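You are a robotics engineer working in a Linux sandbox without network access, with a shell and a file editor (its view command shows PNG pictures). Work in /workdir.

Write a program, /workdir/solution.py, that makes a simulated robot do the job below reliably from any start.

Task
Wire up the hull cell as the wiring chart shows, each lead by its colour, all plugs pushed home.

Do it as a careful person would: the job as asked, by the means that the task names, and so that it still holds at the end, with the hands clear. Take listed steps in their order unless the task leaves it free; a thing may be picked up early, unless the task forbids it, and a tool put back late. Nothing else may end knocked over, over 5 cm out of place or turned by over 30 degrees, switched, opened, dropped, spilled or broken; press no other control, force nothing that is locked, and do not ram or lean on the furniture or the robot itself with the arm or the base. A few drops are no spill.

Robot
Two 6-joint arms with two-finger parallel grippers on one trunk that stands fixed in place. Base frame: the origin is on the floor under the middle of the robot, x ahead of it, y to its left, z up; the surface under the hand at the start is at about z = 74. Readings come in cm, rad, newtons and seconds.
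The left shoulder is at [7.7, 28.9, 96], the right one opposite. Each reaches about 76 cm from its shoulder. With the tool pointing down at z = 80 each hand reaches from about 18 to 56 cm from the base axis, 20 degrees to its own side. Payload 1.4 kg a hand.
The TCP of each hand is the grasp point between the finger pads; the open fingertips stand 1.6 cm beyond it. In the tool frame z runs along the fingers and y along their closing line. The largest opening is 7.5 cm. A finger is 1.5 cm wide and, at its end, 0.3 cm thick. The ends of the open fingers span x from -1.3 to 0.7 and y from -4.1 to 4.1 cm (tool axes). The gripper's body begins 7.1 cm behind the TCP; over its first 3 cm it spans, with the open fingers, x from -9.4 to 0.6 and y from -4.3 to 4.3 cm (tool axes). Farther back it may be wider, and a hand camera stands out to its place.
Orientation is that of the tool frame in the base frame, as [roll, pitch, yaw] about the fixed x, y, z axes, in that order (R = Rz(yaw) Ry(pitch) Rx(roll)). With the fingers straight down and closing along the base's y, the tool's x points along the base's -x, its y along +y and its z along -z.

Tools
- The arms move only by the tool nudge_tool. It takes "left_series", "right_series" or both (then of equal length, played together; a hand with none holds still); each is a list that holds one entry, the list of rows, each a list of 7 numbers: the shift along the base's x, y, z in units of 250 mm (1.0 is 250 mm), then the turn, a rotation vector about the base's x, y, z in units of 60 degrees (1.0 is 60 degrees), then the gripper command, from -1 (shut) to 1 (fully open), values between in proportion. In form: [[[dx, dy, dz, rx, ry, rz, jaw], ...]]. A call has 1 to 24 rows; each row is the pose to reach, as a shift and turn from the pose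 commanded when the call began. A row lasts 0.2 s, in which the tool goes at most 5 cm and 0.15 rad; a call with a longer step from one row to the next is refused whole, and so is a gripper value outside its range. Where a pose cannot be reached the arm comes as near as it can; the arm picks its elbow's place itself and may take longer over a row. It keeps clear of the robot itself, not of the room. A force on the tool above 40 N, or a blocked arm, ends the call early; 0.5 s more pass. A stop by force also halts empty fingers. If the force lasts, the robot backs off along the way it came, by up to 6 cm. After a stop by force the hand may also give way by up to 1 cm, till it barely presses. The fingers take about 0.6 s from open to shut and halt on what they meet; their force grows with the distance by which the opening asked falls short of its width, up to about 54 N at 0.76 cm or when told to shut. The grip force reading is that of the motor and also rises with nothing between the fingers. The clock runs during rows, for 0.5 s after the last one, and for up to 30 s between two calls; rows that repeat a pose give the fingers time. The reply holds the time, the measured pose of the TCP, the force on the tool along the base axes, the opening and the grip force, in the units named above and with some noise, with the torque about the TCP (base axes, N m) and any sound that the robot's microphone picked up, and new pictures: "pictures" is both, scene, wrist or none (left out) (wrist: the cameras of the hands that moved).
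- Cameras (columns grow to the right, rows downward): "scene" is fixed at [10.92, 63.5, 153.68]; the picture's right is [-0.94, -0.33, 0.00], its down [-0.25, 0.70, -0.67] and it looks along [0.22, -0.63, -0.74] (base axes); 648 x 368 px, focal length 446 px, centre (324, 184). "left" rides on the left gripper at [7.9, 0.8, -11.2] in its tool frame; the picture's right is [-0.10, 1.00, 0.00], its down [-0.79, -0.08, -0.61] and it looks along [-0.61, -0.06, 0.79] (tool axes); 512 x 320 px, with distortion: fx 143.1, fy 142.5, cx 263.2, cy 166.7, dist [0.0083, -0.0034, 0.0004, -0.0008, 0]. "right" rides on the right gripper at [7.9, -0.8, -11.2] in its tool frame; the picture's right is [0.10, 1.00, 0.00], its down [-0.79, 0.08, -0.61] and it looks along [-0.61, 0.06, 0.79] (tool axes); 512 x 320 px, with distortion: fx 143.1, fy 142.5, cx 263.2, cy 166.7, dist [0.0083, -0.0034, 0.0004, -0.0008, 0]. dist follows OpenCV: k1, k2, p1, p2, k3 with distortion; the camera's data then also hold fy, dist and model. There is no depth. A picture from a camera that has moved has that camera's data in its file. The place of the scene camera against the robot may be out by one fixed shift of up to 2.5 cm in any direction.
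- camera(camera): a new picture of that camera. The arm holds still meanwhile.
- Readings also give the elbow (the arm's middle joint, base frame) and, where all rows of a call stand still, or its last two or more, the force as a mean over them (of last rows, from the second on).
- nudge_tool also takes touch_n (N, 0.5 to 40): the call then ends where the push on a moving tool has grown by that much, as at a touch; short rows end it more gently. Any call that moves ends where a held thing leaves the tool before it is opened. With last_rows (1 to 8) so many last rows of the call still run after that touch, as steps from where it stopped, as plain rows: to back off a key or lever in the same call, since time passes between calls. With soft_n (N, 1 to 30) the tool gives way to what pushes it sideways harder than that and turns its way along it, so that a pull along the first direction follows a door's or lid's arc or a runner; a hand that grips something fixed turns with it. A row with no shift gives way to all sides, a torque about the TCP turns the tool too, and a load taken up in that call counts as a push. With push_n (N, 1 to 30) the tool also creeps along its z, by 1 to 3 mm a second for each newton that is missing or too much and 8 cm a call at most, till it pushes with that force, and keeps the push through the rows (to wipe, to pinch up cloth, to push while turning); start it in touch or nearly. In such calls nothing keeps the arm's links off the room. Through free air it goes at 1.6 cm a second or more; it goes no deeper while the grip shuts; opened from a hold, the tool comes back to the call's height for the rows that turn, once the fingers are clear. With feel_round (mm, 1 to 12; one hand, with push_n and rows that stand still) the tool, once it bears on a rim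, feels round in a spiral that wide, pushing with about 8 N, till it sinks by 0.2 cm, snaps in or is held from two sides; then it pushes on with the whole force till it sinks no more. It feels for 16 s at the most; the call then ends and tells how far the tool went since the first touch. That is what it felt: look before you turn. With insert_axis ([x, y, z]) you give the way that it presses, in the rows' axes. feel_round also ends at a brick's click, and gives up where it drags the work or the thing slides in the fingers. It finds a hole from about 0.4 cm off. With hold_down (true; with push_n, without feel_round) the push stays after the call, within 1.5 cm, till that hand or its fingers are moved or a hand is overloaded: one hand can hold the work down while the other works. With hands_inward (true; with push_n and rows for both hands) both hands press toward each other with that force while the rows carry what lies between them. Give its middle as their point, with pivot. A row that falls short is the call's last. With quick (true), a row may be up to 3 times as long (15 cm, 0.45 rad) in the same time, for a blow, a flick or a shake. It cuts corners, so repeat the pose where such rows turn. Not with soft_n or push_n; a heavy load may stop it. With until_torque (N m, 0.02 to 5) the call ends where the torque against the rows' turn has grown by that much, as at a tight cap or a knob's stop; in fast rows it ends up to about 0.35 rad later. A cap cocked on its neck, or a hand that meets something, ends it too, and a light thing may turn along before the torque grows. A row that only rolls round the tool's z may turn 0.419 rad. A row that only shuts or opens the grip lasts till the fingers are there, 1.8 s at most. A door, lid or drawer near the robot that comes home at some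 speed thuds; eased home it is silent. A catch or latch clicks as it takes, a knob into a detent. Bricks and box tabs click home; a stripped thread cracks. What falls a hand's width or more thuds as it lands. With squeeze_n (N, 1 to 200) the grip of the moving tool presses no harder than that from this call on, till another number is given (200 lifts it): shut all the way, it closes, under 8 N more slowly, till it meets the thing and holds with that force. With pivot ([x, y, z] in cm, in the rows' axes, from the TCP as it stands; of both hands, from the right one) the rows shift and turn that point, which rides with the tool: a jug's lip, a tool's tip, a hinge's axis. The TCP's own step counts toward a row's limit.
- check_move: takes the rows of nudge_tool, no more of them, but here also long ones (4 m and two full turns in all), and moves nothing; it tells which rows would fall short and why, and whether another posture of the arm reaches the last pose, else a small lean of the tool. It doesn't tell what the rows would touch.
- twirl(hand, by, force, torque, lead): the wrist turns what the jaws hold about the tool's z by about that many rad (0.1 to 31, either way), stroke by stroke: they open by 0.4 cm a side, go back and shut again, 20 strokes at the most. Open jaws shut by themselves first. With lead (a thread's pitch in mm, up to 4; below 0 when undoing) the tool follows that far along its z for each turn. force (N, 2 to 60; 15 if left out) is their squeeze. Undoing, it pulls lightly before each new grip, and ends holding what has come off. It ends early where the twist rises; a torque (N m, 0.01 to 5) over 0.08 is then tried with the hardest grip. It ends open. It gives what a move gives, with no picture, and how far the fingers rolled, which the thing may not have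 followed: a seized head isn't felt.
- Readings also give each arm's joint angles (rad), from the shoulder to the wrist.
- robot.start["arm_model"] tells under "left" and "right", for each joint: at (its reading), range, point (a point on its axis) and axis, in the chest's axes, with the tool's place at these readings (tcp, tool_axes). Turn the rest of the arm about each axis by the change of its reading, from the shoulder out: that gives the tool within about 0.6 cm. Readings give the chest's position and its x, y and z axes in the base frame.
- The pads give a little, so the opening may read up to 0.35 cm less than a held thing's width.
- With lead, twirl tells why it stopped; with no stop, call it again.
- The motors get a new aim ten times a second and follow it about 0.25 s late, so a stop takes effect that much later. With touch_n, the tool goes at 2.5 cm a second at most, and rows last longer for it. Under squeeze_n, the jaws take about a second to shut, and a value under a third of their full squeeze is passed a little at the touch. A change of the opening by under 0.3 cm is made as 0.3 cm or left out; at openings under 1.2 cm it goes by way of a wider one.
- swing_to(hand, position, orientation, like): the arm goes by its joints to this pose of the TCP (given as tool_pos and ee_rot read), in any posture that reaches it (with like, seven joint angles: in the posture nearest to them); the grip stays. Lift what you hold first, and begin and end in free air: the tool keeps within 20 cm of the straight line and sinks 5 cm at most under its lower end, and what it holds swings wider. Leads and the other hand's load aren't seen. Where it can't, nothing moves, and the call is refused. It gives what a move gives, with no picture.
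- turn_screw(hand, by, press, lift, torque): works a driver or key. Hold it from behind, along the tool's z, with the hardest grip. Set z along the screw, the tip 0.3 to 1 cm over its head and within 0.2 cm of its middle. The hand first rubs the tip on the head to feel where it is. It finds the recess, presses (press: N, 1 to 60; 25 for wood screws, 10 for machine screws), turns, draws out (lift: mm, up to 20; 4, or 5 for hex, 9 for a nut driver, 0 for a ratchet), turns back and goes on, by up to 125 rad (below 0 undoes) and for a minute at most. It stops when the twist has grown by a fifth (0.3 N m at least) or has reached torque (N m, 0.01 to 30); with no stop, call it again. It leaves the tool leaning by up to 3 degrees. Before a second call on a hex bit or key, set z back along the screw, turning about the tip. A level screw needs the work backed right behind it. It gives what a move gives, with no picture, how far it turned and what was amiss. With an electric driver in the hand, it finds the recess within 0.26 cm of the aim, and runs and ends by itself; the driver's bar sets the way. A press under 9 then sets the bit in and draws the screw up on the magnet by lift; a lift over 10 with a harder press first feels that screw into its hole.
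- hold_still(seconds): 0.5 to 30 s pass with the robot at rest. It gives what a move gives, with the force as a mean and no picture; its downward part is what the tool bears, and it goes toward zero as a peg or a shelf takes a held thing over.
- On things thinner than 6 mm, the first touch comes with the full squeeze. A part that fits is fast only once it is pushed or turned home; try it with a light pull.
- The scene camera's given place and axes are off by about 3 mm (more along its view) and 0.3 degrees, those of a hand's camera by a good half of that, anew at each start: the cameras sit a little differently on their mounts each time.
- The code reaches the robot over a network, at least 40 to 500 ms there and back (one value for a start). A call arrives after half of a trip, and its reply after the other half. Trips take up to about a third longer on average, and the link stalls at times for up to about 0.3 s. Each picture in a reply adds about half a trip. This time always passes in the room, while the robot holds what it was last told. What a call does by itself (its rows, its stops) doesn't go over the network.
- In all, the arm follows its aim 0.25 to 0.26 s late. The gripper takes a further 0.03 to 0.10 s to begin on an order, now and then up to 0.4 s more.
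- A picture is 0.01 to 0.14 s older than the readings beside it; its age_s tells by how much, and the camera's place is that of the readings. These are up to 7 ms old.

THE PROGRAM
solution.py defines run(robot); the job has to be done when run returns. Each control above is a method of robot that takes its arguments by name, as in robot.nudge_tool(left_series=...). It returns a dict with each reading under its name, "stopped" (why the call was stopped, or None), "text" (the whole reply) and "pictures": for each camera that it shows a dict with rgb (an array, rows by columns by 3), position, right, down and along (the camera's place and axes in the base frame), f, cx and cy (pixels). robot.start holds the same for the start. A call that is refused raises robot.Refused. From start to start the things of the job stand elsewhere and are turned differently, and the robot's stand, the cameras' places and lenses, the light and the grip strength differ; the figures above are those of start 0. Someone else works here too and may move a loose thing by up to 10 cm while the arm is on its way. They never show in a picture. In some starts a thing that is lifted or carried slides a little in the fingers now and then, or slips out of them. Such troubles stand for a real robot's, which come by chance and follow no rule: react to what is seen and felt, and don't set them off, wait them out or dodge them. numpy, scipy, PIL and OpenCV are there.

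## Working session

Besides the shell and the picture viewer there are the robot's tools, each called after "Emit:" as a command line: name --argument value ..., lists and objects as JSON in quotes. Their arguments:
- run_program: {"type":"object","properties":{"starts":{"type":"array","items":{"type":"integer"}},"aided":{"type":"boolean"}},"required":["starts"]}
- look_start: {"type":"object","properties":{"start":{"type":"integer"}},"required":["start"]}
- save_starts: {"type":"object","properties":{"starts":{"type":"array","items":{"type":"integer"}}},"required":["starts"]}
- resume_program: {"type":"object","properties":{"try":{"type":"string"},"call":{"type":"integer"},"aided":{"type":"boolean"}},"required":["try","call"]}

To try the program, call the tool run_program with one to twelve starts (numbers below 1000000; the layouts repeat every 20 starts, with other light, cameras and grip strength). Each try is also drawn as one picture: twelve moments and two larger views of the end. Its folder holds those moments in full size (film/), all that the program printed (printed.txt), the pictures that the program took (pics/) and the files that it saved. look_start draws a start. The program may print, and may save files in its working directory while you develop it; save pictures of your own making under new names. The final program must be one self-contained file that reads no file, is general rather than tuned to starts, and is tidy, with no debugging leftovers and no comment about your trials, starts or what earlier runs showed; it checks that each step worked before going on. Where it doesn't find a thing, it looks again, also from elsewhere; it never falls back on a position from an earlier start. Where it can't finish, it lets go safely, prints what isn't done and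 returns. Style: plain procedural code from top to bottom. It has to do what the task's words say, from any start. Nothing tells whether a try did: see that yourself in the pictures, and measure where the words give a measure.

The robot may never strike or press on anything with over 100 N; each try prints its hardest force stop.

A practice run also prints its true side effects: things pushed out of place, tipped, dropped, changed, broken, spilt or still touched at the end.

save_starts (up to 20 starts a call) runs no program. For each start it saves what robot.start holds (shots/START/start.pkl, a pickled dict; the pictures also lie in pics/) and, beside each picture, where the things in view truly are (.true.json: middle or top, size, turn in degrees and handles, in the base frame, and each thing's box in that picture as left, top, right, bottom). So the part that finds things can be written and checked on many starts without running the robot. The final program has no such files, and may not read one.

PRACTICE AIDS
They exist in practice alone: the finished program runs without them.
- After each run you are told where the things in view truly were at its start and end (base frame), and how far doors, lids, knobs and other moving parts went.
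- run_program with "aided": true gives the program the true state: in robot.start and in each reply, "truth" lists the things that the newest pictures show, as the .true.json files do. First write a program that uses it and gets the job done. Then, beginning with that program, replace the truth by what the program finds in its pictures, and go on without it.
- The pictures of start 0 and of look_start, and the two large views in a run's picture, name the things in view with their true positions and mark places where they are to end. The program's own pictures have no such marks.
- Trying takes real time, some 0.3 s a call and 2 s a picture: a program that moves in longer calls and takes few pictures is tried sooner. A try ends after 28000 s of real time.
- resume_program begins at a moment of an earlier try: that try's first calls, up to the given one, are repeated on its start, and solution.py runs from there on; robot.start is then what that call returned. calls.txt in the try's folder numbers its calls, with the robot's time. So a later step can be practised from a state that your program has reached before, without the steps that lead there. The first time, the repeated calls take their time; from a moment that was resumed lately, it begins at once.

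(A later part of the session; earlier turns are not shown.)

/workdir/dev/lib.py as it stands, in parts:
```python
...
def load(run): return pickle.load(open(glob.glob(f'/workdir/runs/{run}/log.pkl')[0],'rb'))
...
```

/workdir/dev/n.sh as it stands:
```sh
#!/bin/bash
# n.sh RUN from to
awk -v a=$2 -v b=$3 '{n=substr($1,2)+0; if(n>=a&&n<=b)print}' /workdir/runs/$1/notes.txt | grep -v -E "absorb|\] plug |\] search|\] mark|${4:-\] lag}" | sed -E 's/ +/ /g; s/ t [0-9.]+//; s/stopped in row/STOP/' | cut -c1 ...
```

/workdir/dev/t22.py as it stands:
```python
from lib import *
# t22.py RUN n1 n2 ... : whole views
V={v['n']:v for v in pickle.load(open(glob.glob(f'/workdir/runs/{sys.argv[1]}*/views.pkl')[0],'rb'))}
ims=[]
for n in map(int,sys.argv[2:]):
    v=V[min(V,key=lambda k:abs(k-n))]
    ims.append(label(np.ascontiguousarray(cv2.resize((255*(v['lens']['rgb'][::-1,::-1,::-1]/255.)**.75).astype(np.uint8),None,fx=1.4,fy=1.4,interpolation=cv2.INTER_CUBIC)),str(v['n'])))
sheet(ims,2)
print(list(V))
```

View /workdir/tmp/a.png

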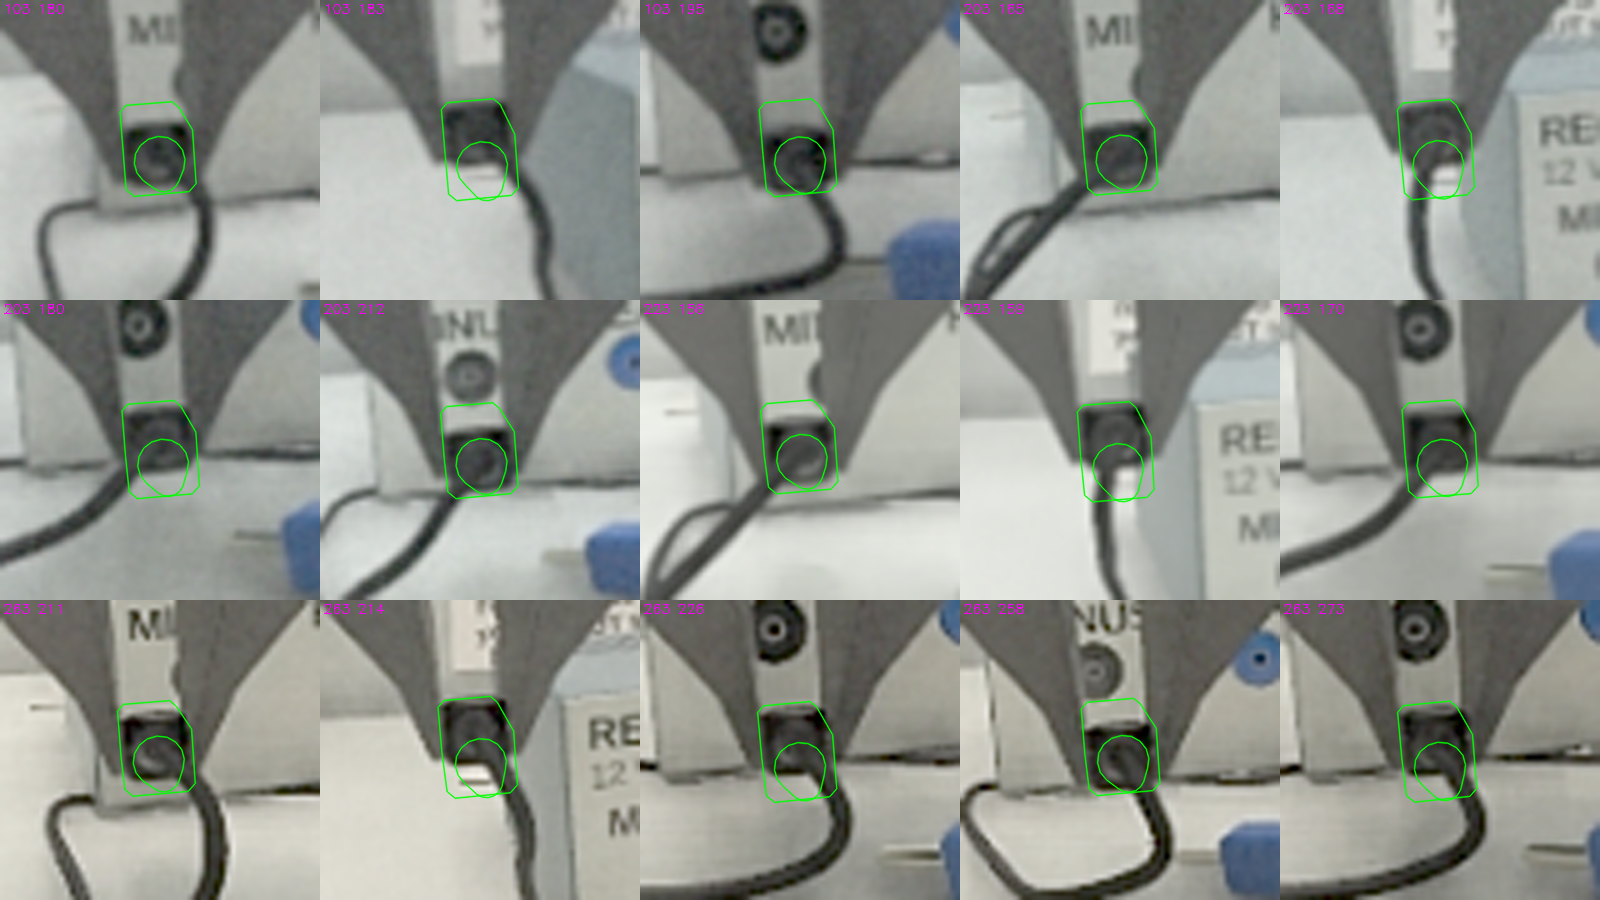

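```bash
cd /workdir; dev/n.sh 046_start203 168 176 'lag|sock|ring|plug ' 170; dev/n.sh 046_start203 136 139 'lag|sock|ring|plug |settle' 200; cat > dev/h12.py <<'E'
from lib import *
run=sys.argv[1];L=load(run);last=None
for n,(a,kw,r) in enumerate(L):
    if a!='camera' or not int(sys.argv[2])<=n<=int(sys.argv[3]): continue
    s=[(t['centre'],90-t['tilt']) for t in r.get('truth') or [] if t['name']=='black plug' and t['centre'][1]>20]+[(t['centre'][:2],t['yaw']) for t in r.get('truth') or [] if t['name']=='rectifier']
    if s!=last: print(n,s)
    last=s
E
python dev/h12.py 046_start243 100 175; python dev/h12.py 046_start223 100 150; python dev/t22.py 046_start243 111 114 123 128 145 147 161 165
```

```text
[168] * held [ 0.34 0.05 0.07 0.1 -0.15] [ 0.02 -0. 0.1 ] [0.03 0.66 0.13]
[168] pitch -0.34 [-0.11 -0. -0.55] True
[168] * held black true [11] est 0 [-0.11 -0. -0.55] True False
[168] * sighted 7 7 3 [0.57 0.59 0.8 ]
[169] l 7 [35.55, 31.26, 82.3] F [-4.4, 1.8, 0.3] gap 1.27 57.90 
[170] l 3 [35.73, 31.36, 79.25] F [-0.6, -0.8, 2.0] gap 1.27 58.70 
[171] l 15 [35.68, 31.35, 79.21] F [0.7, 0.2, 0.0] gap 1.27 58.20 
[171] settle left [-0.02 0.13 0.07] [-2.24 -2.68 0.89 0.66 -0.79 -1.78]
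[172] l 3 [35.68, 31.35, 79.2] F [1.4, 0.9, -0.7] gap 1.32 14.70 
[173] l 19 [34.7, 31.12, 77.99] F [1.6, 0.3, 1.6] gap 1.32 14.40 
[173] * LEVEL 7 [-0.5 -0.13 -0.35]
[174] l 3 [34.7, 31.14, 77.98] F [-0.8, 0.1, 2.4] gap 1.27 58.00 
[175] l 4 [35.56, 31.48, 82.41] F [0.3, 0.0, -2.9] gap 1.27 57.70 
[176] l 7 [34.75, 31.25, 82.82] F [3.1, -0.1, -0.1] gap 1.27 58.00 
[136] l 3 [41.68, 30.74, 80.78] F [0.1, 0.3, 2.7] gap 3.79 0.10 
[137] l 3 [41.12, 30.75, 77.71] F [-1.0, -0.5, 1.5] gap 3.79 0.00 
[138] lying [(86, 0), (67, -18), (77, -12), (81, -1), (85, 12), (43, 1), (83, 12), (37, 14)]
[138] close (np.float64(0.9886363636363636), array([ 0.05, 0.14, -0.9 ]), array([41.57, 30.73, 73.71]))
[138] * lies 0.00 -0.32 73.71 -15.00 0.00
[139] l 15 [41.22, 30.84, 76.93] F [-2.1, 1.0, 0.1] gap 3.79 0.00 
108 [([50.0, 46.5, 74.8], -3)]
115 [([50.0, 46.5, 74.8], -3), ([53.9, 31.0], -83.0)]
126 [([39.8, 52.5, 74.9], 0), ([53.2, 30.5], -81.0)]
130 [([39.8, 52.5, 74.9], 0)]
145 [([30.9, 49.6, 75.1], 20), ([52.7, 29.8], -77.0)]
147 [([28.5, 26.5, 75.1], 20), ([52.7, 29.8], -77.0)]
150 [([29.0, 26.7, 75.2], 8), ([52.7, 29.8], -77.0)]
165 [([29.0, 26.7, 75.2], 8)]
169 [([29.0, 26.7, 75.2], 8), ([52.7, 29.8], -77.0)]
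102 [([50.0, 46.5, 74.8], -3)]
109 [([50.0, 46.5, 74.8], -3), ([53.8, 31.0], -83.0)]
121 [([38.4, 46.4, 75.1], 11)]
125 [([38.4, 46.4, 75.1], 11), ([52.9, 30.0], -76.0)]
140 [([38.3, 46.4, 75.2], 12), ([52.9, 30.0], -76.0)]
144 [([38.3, 46.4, 75.2], 12)]
[3, 5, 7, 9, 11, 13, 15, 19, 21, 23, 25, 27, 29, 31, 34, 37, 39, 42, 44, 47, 52, 55, 66, 71, 74, 83, 94, 108, 111, 115, 126, 128, 130, 133, 145, 147, 150, 161, 165, 169, 172, 183, 186, 188, 199, 201, 204, 215, 217, 220, 231, 234, 236, 239, 250, 252, 254, 257, 268, 272, 275, 286]
```

View /workdir/tmp/a.png

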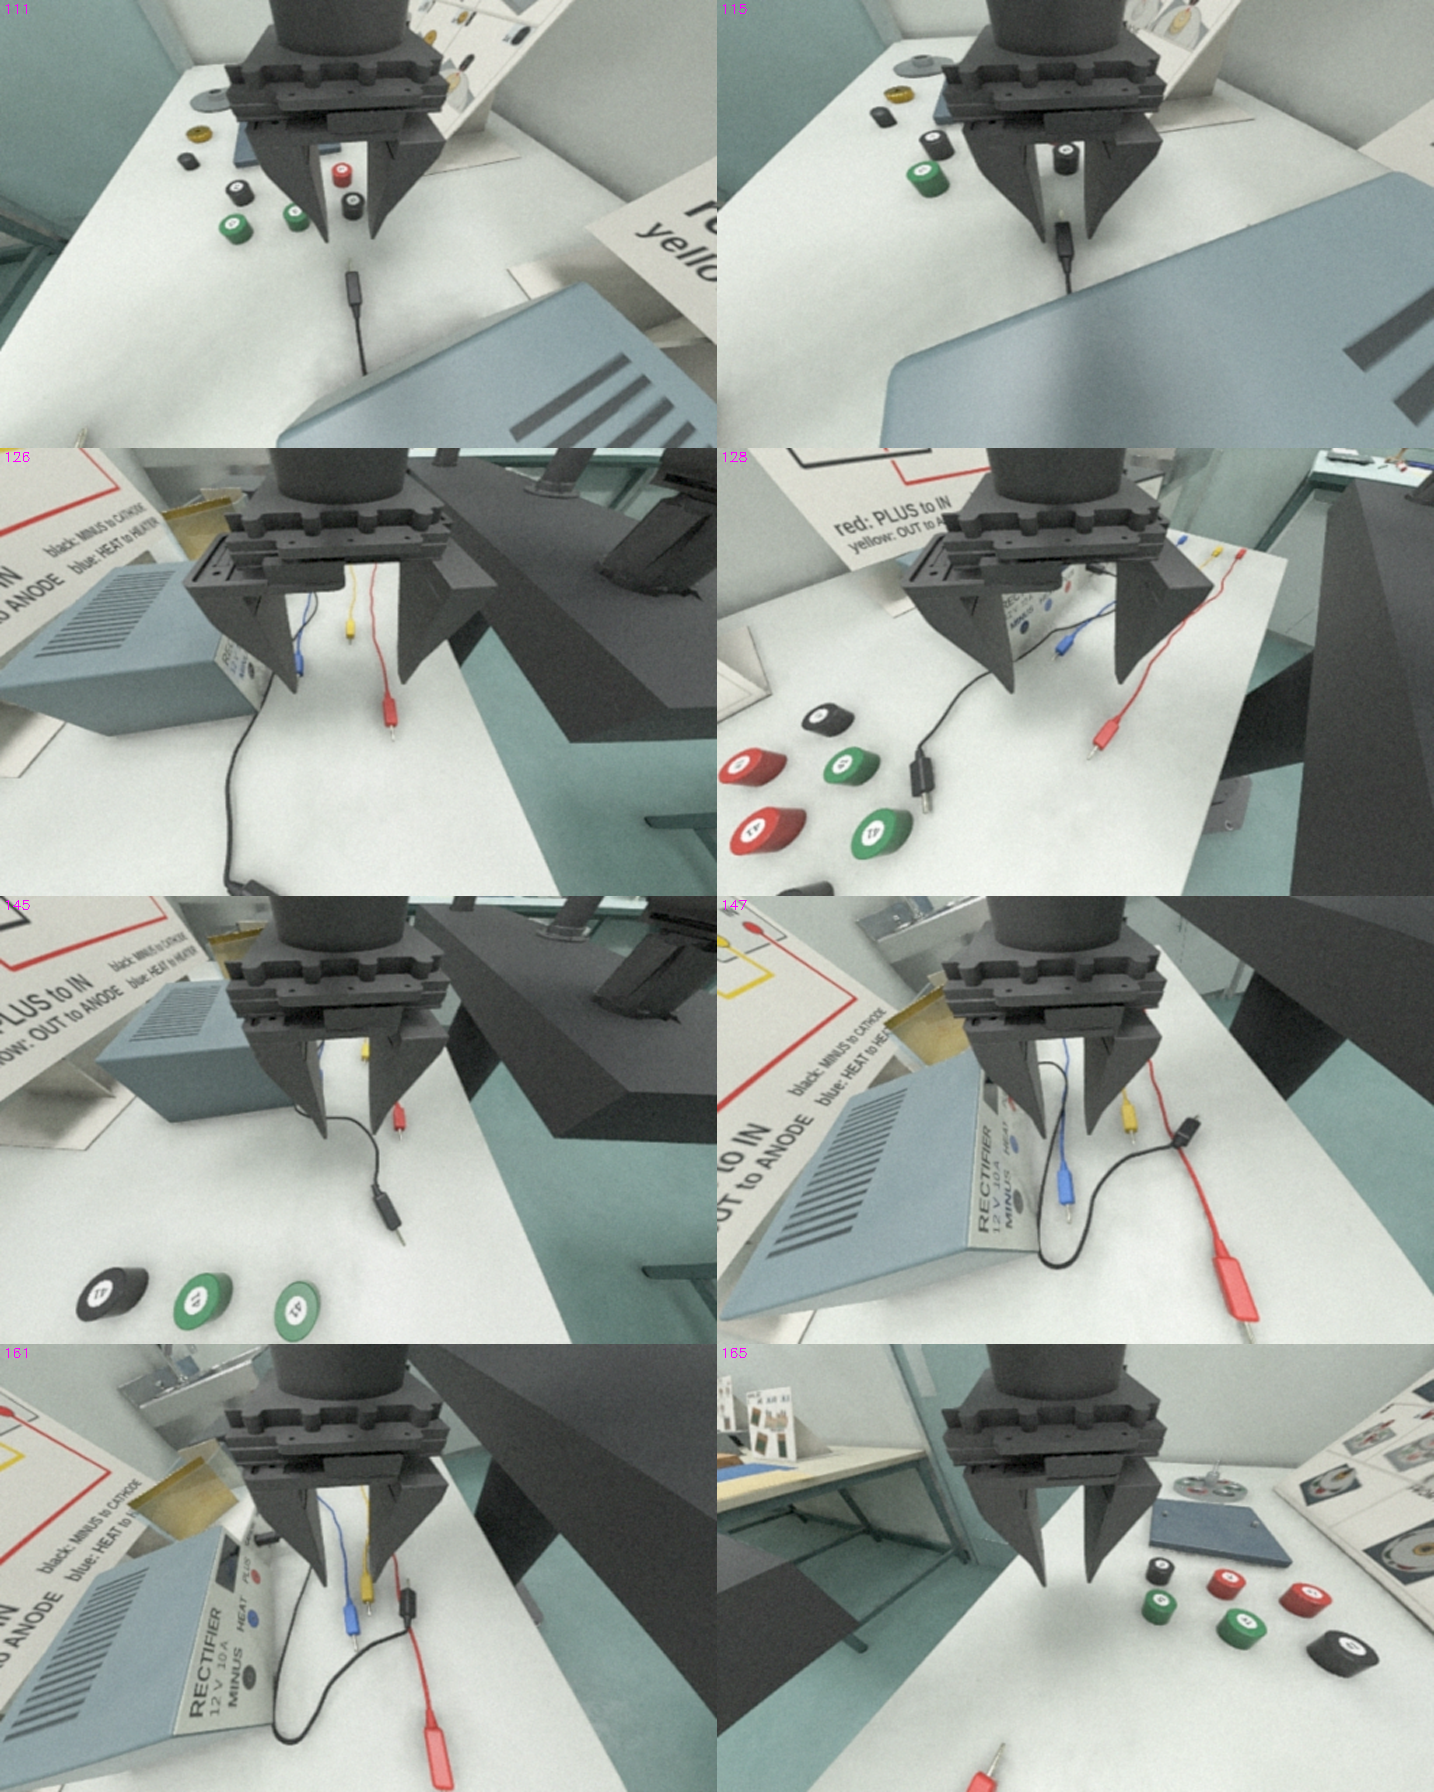

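```bash
cd /workdir && wc -l parts/*.py && cat parts/a_head.py parts/b_shapes.py parts/c_vision.py
```

```text
   260 parts/a_head.py
    21 parts/b_shapes.py
   140 parts/c_vision.py
   201 parts/d_devices.py
   184 parts/e_plugs.py
   234 parts/f_motion.py
   113 parts/g_survey.py
   331 parts/h_plan.py
   183 parts/i_pick.py
   171 parts/i_tug.py
   207 parts/j_insert.py
   141 parts/k_run.py
  2186 total
"""Wire up the Hull cell: put both plugs of each lead into the sockets that the chart names.

Lengths are in cm, angles in rad, poses are 4 x 4 matrices in the base frame. A plug's frame has its
origin in the middle of the body and x along the pin. A device's frame has its origin on the table
under the middle of the front panel and x pointing into the device.
"""
import contextlib
import functools
import itertools

import cv2
import numpy as np
from scipy import ndimage
from scipy.linalg import block_diag
from scipy.optimize import least_squares
from scipy.spatial.transform import Rotation

DEG = np.pi / 180
HANDS = ("left", "right")
SIDE = {"left": 1, "right": -1}
OTHER = {"left": "right", "right": "left"}
TABLE = 74.0

# The wiring chart, left socket first. Each socket is ringed in the colour of its lead.
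CHART = {"black": ("MINUS", "CATHODE"), "blue": ("HEAT", "HEATER"),
         "yellow": ("ANODE", "OUT"), "red": ("PLUS", "IN")}
LEAD_LENGTH = {"black": 42.0, "blue": 42.0, "yellow": 34.0, "red": 50.0}
# Depth, width and height of each device.
DEVICES = {"rectifier": (16.0, 18.0, 10.3), "hull cell": (12.0, 17.0, 14.2), "ammeter": (11.0, 12.5, 12.8)}
# Device, ring colour and distance to the left of the panel's middle.
SOCKETS = {"MINUS": ("rectifier", "black", 5.5), "HEAT": ("rectifier", "blue", 0.0),
           "PLUS": ("rectifier", "red", -5.5), "CATHODE": ("hull cell", "black", 5.5),
           "HEATER": ("hull cell", "blue", 0.0), "ANODE": ("hull cell", "yellow", -5.5),
           "OUT": ("ammeter", "yellow", 3.0), "IN": ("ammeter", "red", -3.0)}
SOCKET_HEIGHT = 4.2
RING_RADIUS = 1.0
BODY = 1.6      # half the length of a plug's body
HALF = 0.7      # half its width
PIN = 1.4       # length of the pin
SLEEVE = 1.2    # length of the sleeve round the cord
BITE = 0.9      # how far behind the body's middle a plug is gripped for plugging in
CORD = 0.25     # radius of the cord
CLOSE = 24.0    # from nearer than this a plug is seen well
SLAB = (np.eye(4), (-20, -44, 79), (16.3, 44, 86))    # the robot's own deck, which overhangs the table

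GROUND = np.stack(np.meshgrid(np.arange(18, 60, 2), np.arange(-44, 56, 2), TABLE + HALF), -1).reshape(-1, 3)

JOINTS = [0, 1, 3, 4, 5, 6]
FRICTION = np.array([0.006, 0.014, 0.006, 0.009, 0.012, 0.006])    # how far each joint trails its aim
STIFFNESS = np.array([80.0, 80.0, 80.0, 20.0, 15.0, 15.0])         # N m per rad
BACKLASH = np.array([0.18, 0.0, 0.0, 0.03, 0.06, 0.08]) * DEG      # how far each joint trails its reading
SLACK = np.array([0.1, 0.12, 0.15, 0.25, 0.3, 0.3]) * DEG          # what is left unexplained in a posture


# ---------------------------------------------------------------- geometry

def turn(vector):
    return cv2.Rodrigues(np.asarray(vector, float))[0]


def turn_vector(rotation):
    return cv2.Rodrigues(np.ascontiguousarray(rotation))[0].ravel()


def pose(position=(0, 0, 0), rotation=np.eye(3)):
    matrix = np.eye(4)
    matrix[:3, :3], matrix[:3, 3] = rotation, position
    return matrix


def flat_pose(x, y, z, yaw):
    return pose((x, y, z), turn((0, 0, yaw)))


def inverse(frame):
    return pose(-frame[:3, 3] @ frame[:3, :3], frame[:3, :3].T)


def carry(frame, points):
    return np.asarray(points, float) @ frame[:3, :3].T + frame[:3, 3]


def shifted(frame, shift):
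    return pose(frame[:3, 3] + shift, frame[:3, :3])


def difference(goal, frame):
    """Shift and rotation vector that take frame to goal."""
    return np.r_[goal[:3, 3] - frame[:3, 3], turn_vector(goal[:3, :3] @ frame[:3, :3].T)]


def distance_between(frame, other):
    return np.linalg.norm(frame[:3, 3] - other[:3, 3])


def between(frame, goal, share):
    step = difference(goal, frame) * share
    return pose(frame[:3, 3] + step[:3], turn(step[3:]) @ frame[:3, :3])


def heading(frame):
    return np.arctan2(frame[1, 0], frame[0, 0])


def nose_down(frame):
    return -np.arcsin(frame[2, 0])


def roll_of(frame):
    """How far a square body is turned about its x from resting on a face."""
    return wrapped(4 * np.arctan2(frame[2, 1], frame[2, 2])) / 4


def wrapped(angle):
    return (angle + np.pi) % (2 * np.pi) - np.pi


def hand_pose(position, yaw=0.0, tilt=0.0, lean=0.0):
    """Fingers down, tilted forward, leant about the forward line, then turned by yaw."""
    return pose(position, turn((0, 0, yaw)) @ turn((lean, 0, 0)) @ turn((0, -tilt, 0)) @ np.diag([-1.0, 1, -1]))


def doubt(*spreads):
    return np.diag(np.square(spreads))


def box_distance(points, box):
    """Signed distance of points from a box given as (frame, low corner, high corner)."""
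    frame, low, high = box
    local = carry(inverse(frame), points)
    out = np.maximum(np.subtract(low, local), np.subtract(local, high))
    return np.linalg.norm(np.maximum(out, 0), axis=-1) + np.minimum(out.max(-1), 0)


def box_hides(eye, points, box):
    """Which points lie behind the box when seen from eye."""
    frame, low, high = box
    start = carry(inverse(frame), eye)
    ray = carry(inverse(frame), points) - start + 1e-9
    a, b = (low - start) / ray, (high - start) / ray
    enter, leave = np.minimum(a, b).max(-1), np.maximum(a, b).min(-1)
    return (enter < leave) & (enter < 1) & (leave > 0)


# ---------------------------------------------------------------- arm model

def forward(arm, joints):
    """Tool pose, and a point on and the direction of each joint's axis."""
    rotation, shift = np.eye(3), np.zeros(3)
    points, axes = np.empty((6, 3)), np.empty((6, 3))
    for j in range(6):
        points[j], axes[j] = rotation @ arm["points"][j] + shift, rotation @ arm["axes"][j]
        step = turn(axes[j] * (joints[j] - arm["at"][j]))
        rotation, shift = step @ rotation, step @ (shift - points[j]) + points[j]
    return pose(shift, rotation) @ arm["tool"], points, axes


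def jacobian(arm, joints):
    tool, points, axes = forward(arm, joints)
    return tool, np.vstack([np.cross(axes, tool[:3, 3] - points).T, axes.T])


def solve(arm, goal, joints):
    """Joint angles that put the tool at goal, starting the search from joints; or None."""
    weight = np.array([0.05, 0.05, 0.05, 1, 1, 1])
    for _ in range(25):
        tool, slope = jacobian(arm, joints)
        error, slope = difference(goal, tool) * weight, slope * weight[:, None]
        if np.abs(error).max() < 1e-4:
            return joints
        step = np.linalg.solve(slope.T @ slope + 3e-4 * np.eye(6), slope.T @ error)
        new = np.clip(joints + step * min(1, 0.7 / np.abs(step).max()), arm["low"] - 0.1, arm["high"] + 0.1)
        if np.abs(new - joints).max() < 0.05 * min(np.abs(error).max(), 0.1):
            return None
        joints = new
    return None


def read_pose(reply, hand):
    return pose(reply[hand + "_tool_pos"], Rotation.from_euler("xyz", reply[hand + "_ee_rot"]).as_matrix())


def new_arm(start, hand):
    model = start["arm_model"][hand]
    chest = pose(start["chest position"], np.array(start["chest axes"]).T)
    axes = np.array(model["axis"])[JOINTS] @ chest[:3, :3].T
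    low, high = np.array(model["range"])[JOINTS].T
    tool_axes = Rotation.from_matrix(np.array(model["tool_axes"]).T).as_matrix()
    picture = start["pictures"][hand]
    camera_axes = np.array([picture["right"], picture["down"], picture["along"]]).T
    camera = pose(picture["position"], Rotation.from_matrix(camera_axes).as_matrix())
    return {"at": np.array(model["at"])[JOINTS], "low": low, "high": high,
            "points": carry(chest, np.array(model["point"])[JOINTS]),
            "axes": axes / np.linalg.norm(axes, axis=1, keepdims=True),
            "tool": chest @ pose(model["tcp"], tool_axes),
            "mount": inverse(read_pose(start, hand)) @ camera,
            "joints": np.array(start[hand + "_joint angles"])[JOINTS],
            "aim": np.array(start[hand + "_joint angles"])[JOINTS], "lash": np.zeros(6), "slack": np.zeros(6),
            "droop": np.zeros(6), "stopped": False, "opening": start[hand + "_finger_gap"], "held": None}


def new_job(robot):
    """All that is known. The state holds each arm's joint offsets and shift, and each device's x, y and yaw."""
    spread = np.tile(np.r_[np.array([0.7, 1, 1, 3, 2, 4]) * DEG, 0.7, 0.7, 0.6], 2)
    job = {"robot": robot, "arms": {hand: new_arm(robot.start, hand) for hand in HANDS},
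           "state": np.zeros(27), "covariance": np.diag(np.r_[spread, np.tile([30, 30, 1], 3)] ** 2),
           "found": set(), "plugged": set(), "wedged": set(), "loose": [], "decoys": [], "misses": [], "sounds": [],
           "stations": [], "views": [], "order": list(CHART), "edges": [13.0, -55.0],
           "leads": {colour: {"chance": np.exp(-(((GROUND[:, :2] - (38, 5)) / (18, 42)) ** 4).sum(1)),
                              "looks": 0, "shifts": 0, "tugs": 0, "caught": None, "drawn": False} for colour in CHART}}
    take_in(job, robot.start)
    return job


def take_in(job, reply):
    """Store a reply; the joint angles are refined by the tool's pose, which is read more finely."""
    job["reply"] = reply
    job["sounds"] += [str(reply["heard"])] if reply.get("heard") else []
    for hand, arm in job["arms"].items():
        joints = np.array(reply[hand + "_joint angles"])[JOINTS]
        tool, slope = jacobian(arm, joints)
        weight = np.array([0.3, 0.3, 0.3, 1, 1, 1])
        slope, error = slope * weight[:, None], difference(read_pose(reply, hand), tool) * weight
        joints = joints + np.linalg.solve(slope.T @ slope + 0.1 * np.eye(6), slope.T @ error)
        arm["lash"] = np.clip(arm["lash"] - (joints - arm["joints"]), -BACKLASH, BACKLASH)
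        arm["joints"], arm["gap"] = joints, reply[hand + "_finger_gap"]


def arm_part(hand):
    return slice(9 * HANDS.index(hand), 9 * HANDS.index(hand) + 9)


def device_part(device):
    return slice(18 + 3 * list(DEVICES).index(device), 21 + 3 * list(DEVICES).index(device))


def true_pose(job, hand, joints, state):
    errors = state[arm_part(hand)]
    return shifted(forward(job["arms"][hand], joints + errors[:6])[0], errors[6:])


def tool_pose(job, hand):
    """Where the tool truly is."""
    arm = job["arms"][hand]
    return true_pose(job, hand, arm["joints"] + arm["lash"] + arm["slack"], job["state"])


def device_pose(state, device):
    x, y, yaw = state[device_part(device)]
    return flat_pose(x, y, TABLE, yaw)


def socket_pose(state, socket):
    device, _, offset = SOCKETS[socket]
    return device_pose(state, device) @ pose((0, offset, SOCKET_HEIGHT))


def sockets_of(device):
    return [socket for socket in SOCKETS if SOCKETS[socket][0] == device]


# ---------------------------------------------------------------- shapes

def circle(x, radius, count=16):
    angles = np.arange(count) * 2 * np.pi / count
    return np.c_[np.full(count, x), radius * np.cos(angles), radius * np.sin(angles)]


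def plug_shape():
    """The corners of a plug's two convex parts: the body with its rounded edges, and the sleeve."""
    signs = np.array(list(itertools.product((-1, 1), repeat=3)))
    body = np.vstack([signs * (np.array([BODY, HALF, HALF]) - 0.15 * (1 - row)) for row in np.eye(3)])
    return [body, np.vstack([circle(-BODY, 0.5), circle(-BODY - SLEEVE, 0.28)])]


def finger_shape(gap):
    """The corners of the convex parts of the fingers in the tool frame: both tips, then both roots."""
    tip = [(0.7, 0.0, 1.6), (0.7, 0.25, 1.6), (-1.3, 0.1, 1.6), (0.45, 0.85, -0.75), (-3.2, 0.2, -0.75)]
    root = [(0.45, 0.85, -0.75), (-3.2, 0.2, -0.75), (0.45, 2.8, -5.0), (0.7, 2.6, -7.0), (-9.4, 0.2, -4.8)]
    return [(np.array(part) + (0, gap / 2, 0)) * (1, side, 1) for part in (tip, root) for side in (1, -1)]


# ---------------------------------------------------------------- pictures

def new_view(job, hand, picture):
    """A hand camera's picture with its pose and colour maps.

    "tone" is near 1 on a lead's colour whatever the shade; "level" mixes linearly and serves for edges.
    """
    rgb = picture["rgb"].astype(np.float32)
    grey = rgb.mean(2)
    low, high = np.percentile(grey, (55, 95))
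    red, green, blue = np.moveaxis(rgb / np.median(rgb[(grey >= low) & (grey <= high)], axis=0), 2, 0)
    top = np.maximum(np.maximum(red, green), blue)
    level = {"red": red - np.maximum(green, blue), "yellow": np.minimum(red, green) - blue,
             "blue": blue - 0.75 * red - 0.25 * green, "black": 1 - (red + green + blue) / 3}
    tone = {colour: np.clip((level[colour] / (top + 0.08) - floor) / 0.25, 0, 1)
            for colour, floor in (("red", 0.22), ("yellow", 0.2), ("blue", 0.2))}
    tone["black"] = np.clip((0.66 - top) / 0.24, 0, 1) * (1 - np.max(list(tone.values()), axis=0))
    arm, tool = job["arms"][hand], tool_pose(job, hand)
    return {"hand": hand, "lens": picture, "tone": tone, "level": level, "bright": top, "gap": arm["gap"],
            "green": (green - red) / (top + 0.08), "tool": tool, "camera": tool @ arm["mount"]}


def without_shadows(view):
    """The view with only what is narrow, grey and darker than its surroundings counted as black."""
    smooth = cv2.GaussianBlur(view["bright"], (0, 0), 1) + 1e-3
    ground, darkest = cv2.morphologyEx(smooth, cv2.MORPH_CLOSE, np.ones((31, 31))), cv2.erode(smooth, np.ones((11, 11)))
    narrow = np.clip((0.8 - view["bright"] / ground) / 0.2, 0, 1)
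    narrow *= np.clip((0.55 - (view["bright"] - darkest) / (ground - darkest + 1e-3)) / 0.3, 0, 1)
    grey = np.clip((0.22 - cv2.GaussianBlur(view["green"], (0, 0), 1.5)) / 0.1, 0, 1)
    return dict(view, tone=dict(view["tone"], black=view["tone"]["black"] * narrow * grey))


def project(lens, camera, points):
    local = (points - camera[:3, 3]) @ camera[:3, :3]
    depth = np.maximum(local[..., 2], 1e-2)
    a, b = local[..., 0] / depth, local[..., 1] / depth
    k1, k2, p1, p2, k3 = lens["dist"]
    r2 = np.minimum(a * a + b * b, 6)
    scale = 1 + r2 * (k1 + r2 * (k2 + r2 * k3))
    return np.stack([lens["cx"] + lens["f"] * (a * scale + 2 * p1 * a * b + p2 * (r2 + 2 * a * a)),
                     lens["cy"] + lens["fy"] * (b * scale + 2 * p2 * a * b + p1 * (r2 + 2 * b * b))], -1)


def pixels_of(view, points):
    return project(view["lens"], view["camera"], points)


def rays_of(view, pixels):
    """Base frame directions through pixels, scaled to unit depth."""
    lens = view["lens"]
    matrix = np.array([[lens["f"], 0, lens["cx"]], [0, lens["fy"], lens["cy"]], [0, 0, 1]])
    plain = cv2.undistortPoints(np.asarray(pixels, float)[:, None], matrix, np.asarray(lens["dist"], float))[:, 0]
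    return np.c_[plain, np.ones(len(plain))] @ view["camera"][:3, :3].T


def sample(image, pixels, beyond=0.0):
    return ndimage.map_coordinates(image, [pixels[..., 1], pixels[..., 0]], order=1, cval=beyond)


def outline(pixels):
    return pixels[cv2.convexHull(pixels.astype(np.float32), returnPoints=False).ravel()]


def outlines(view, frame, parts):
    return [outline(pixels_of(view, carry(frame, part))) for part in parts]


def sides(polygon):
    """Each side's length and outward normal."""
    side = np.roll(polygon, -1, 0) - polygon
    length = np.hypot(*side.T) + 1e-9
    return length, np.c_[side[:, 1], -side[:, 0]] / length[:, None]


def outside(polygons, pixels):
    """How far pixels lie outside a union of convex polygons (below 0: inside)."""
    distance = np.full(pixels.shape[:-1], 1e3)
    for polygon in polygons:
        normals = sides(polygon)[1]
        distance = np.minimum(distance, (pixels @ normals.T - (polygon * normals).sum(1)).max(-1))
    return distance


def rim(polygons):
    """Points about a pixel apart round the union of polygons, with their outward normals."""
    points, normals = [], []
    for polygon in polygons:
        length, normal = sides(polygon)
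        ends = np.cumsum(length)
        spots = np.linspace(0, ends[-1], int(np.clip(ends[-1], 16, 200)), endpoint=False)
        side = np.searchsorted(ends, spots)
        back = (ends[side] - spots) / length[side]
        points.append(polygon[side] * back[:, None] + np.roll(polygon, -1, 0)[side] * (1 - back[:, None]))
        normals.append(normal[side])
    points, normals = np.vstack(points), np.vstack(normals)
    free = outside(polygons, points + normals) > 0.3
    return points[free], normals[free]


def edges_near(view, colour, polygons, covers, reach):
    """Where the colour ends, within reach of the polygons' rim and clear of the covers."""
    points, normals = rim(polygons)
    steps = np.arange(-reach - 1, reach + 1.01, 0.5)
    profile = sample(view["level"][colour], points[:, None] + normals[:, None] * steps[:, None], np.nan)
    fall = np.nan_to_num(profile[:, :-2] - profile[:, 2:])
    best = fall[:, 1:-1].argmax(1) + 1
    before, peak, after = (fall[np.arange(len(fall)), best + k] for k in (-1, 0, 1))
    offset = steps[best + 1] + 0.25 * (after - before) / np.maximum(2 * peak - before - after, 1e-6)
    edges = points + normals * offset[:, None]
    good = (peak >= np.maximum(before, after)) & (peak > 0.035)
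    good &= sample(view["tone"][colour], edges - 1.5 * normals) > 0.3
    good &= sample(view["tone"][colour], edges + 2 * normals, 1.0) < (0.9 if colour == "black" else 0.6)
    for other in view.get("hiders", ()):
        good &= sample(view["tone"][other], edges + 2 * normals) < 0.4
    return edges[good & (np.minimum(outside(covers, edges), outside(covers, edges + 1.5 * normals)) > 1)]


def fit_outline(view, colour, shape, guess, prior, covers, reaches=(2.5, 1.5, 1.5)):
    """Fit the numbers that shape() turns into polygons to the colour's edges; prior is their covariance.

    Returns the numbers, their covariance and how many edge points agree, or None.
    """
    guess, root = np.r_[guess, -0.6], block_diag(np.linalg.cholesky(prior), 0.25)    # the last: blur, in pixels
    change = np.zeros(len(guess))

    def misfit(change):
        numbers = guess + root @ change
        error = (outside(shape(numbers[:-1]), edges) - numbers[-1]) / 0.4
        return np.r_[error / (1 + error ** 2) ** 0.35, change]

    for reach in reaches:
        edges = edges_near(view, colour, shape((guess + root @ change)[:-1]), covers, reach)
        if len(edges) < 6:
            return None
        result = least_squares(misfit, change, method="lm", xtol=1e-3, ftol=1e-3, max_nfev=100)
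        change = result.x
    covariance = root @ np.linalg.inv(result.jac.T @ result.jac) @ root.T
    agree = int((np.abs(result.fun[:len(edges)]) < 1.1).sum())
    return (guess + root @ change)[:-1], covariance[:-1, :-1], agree
```

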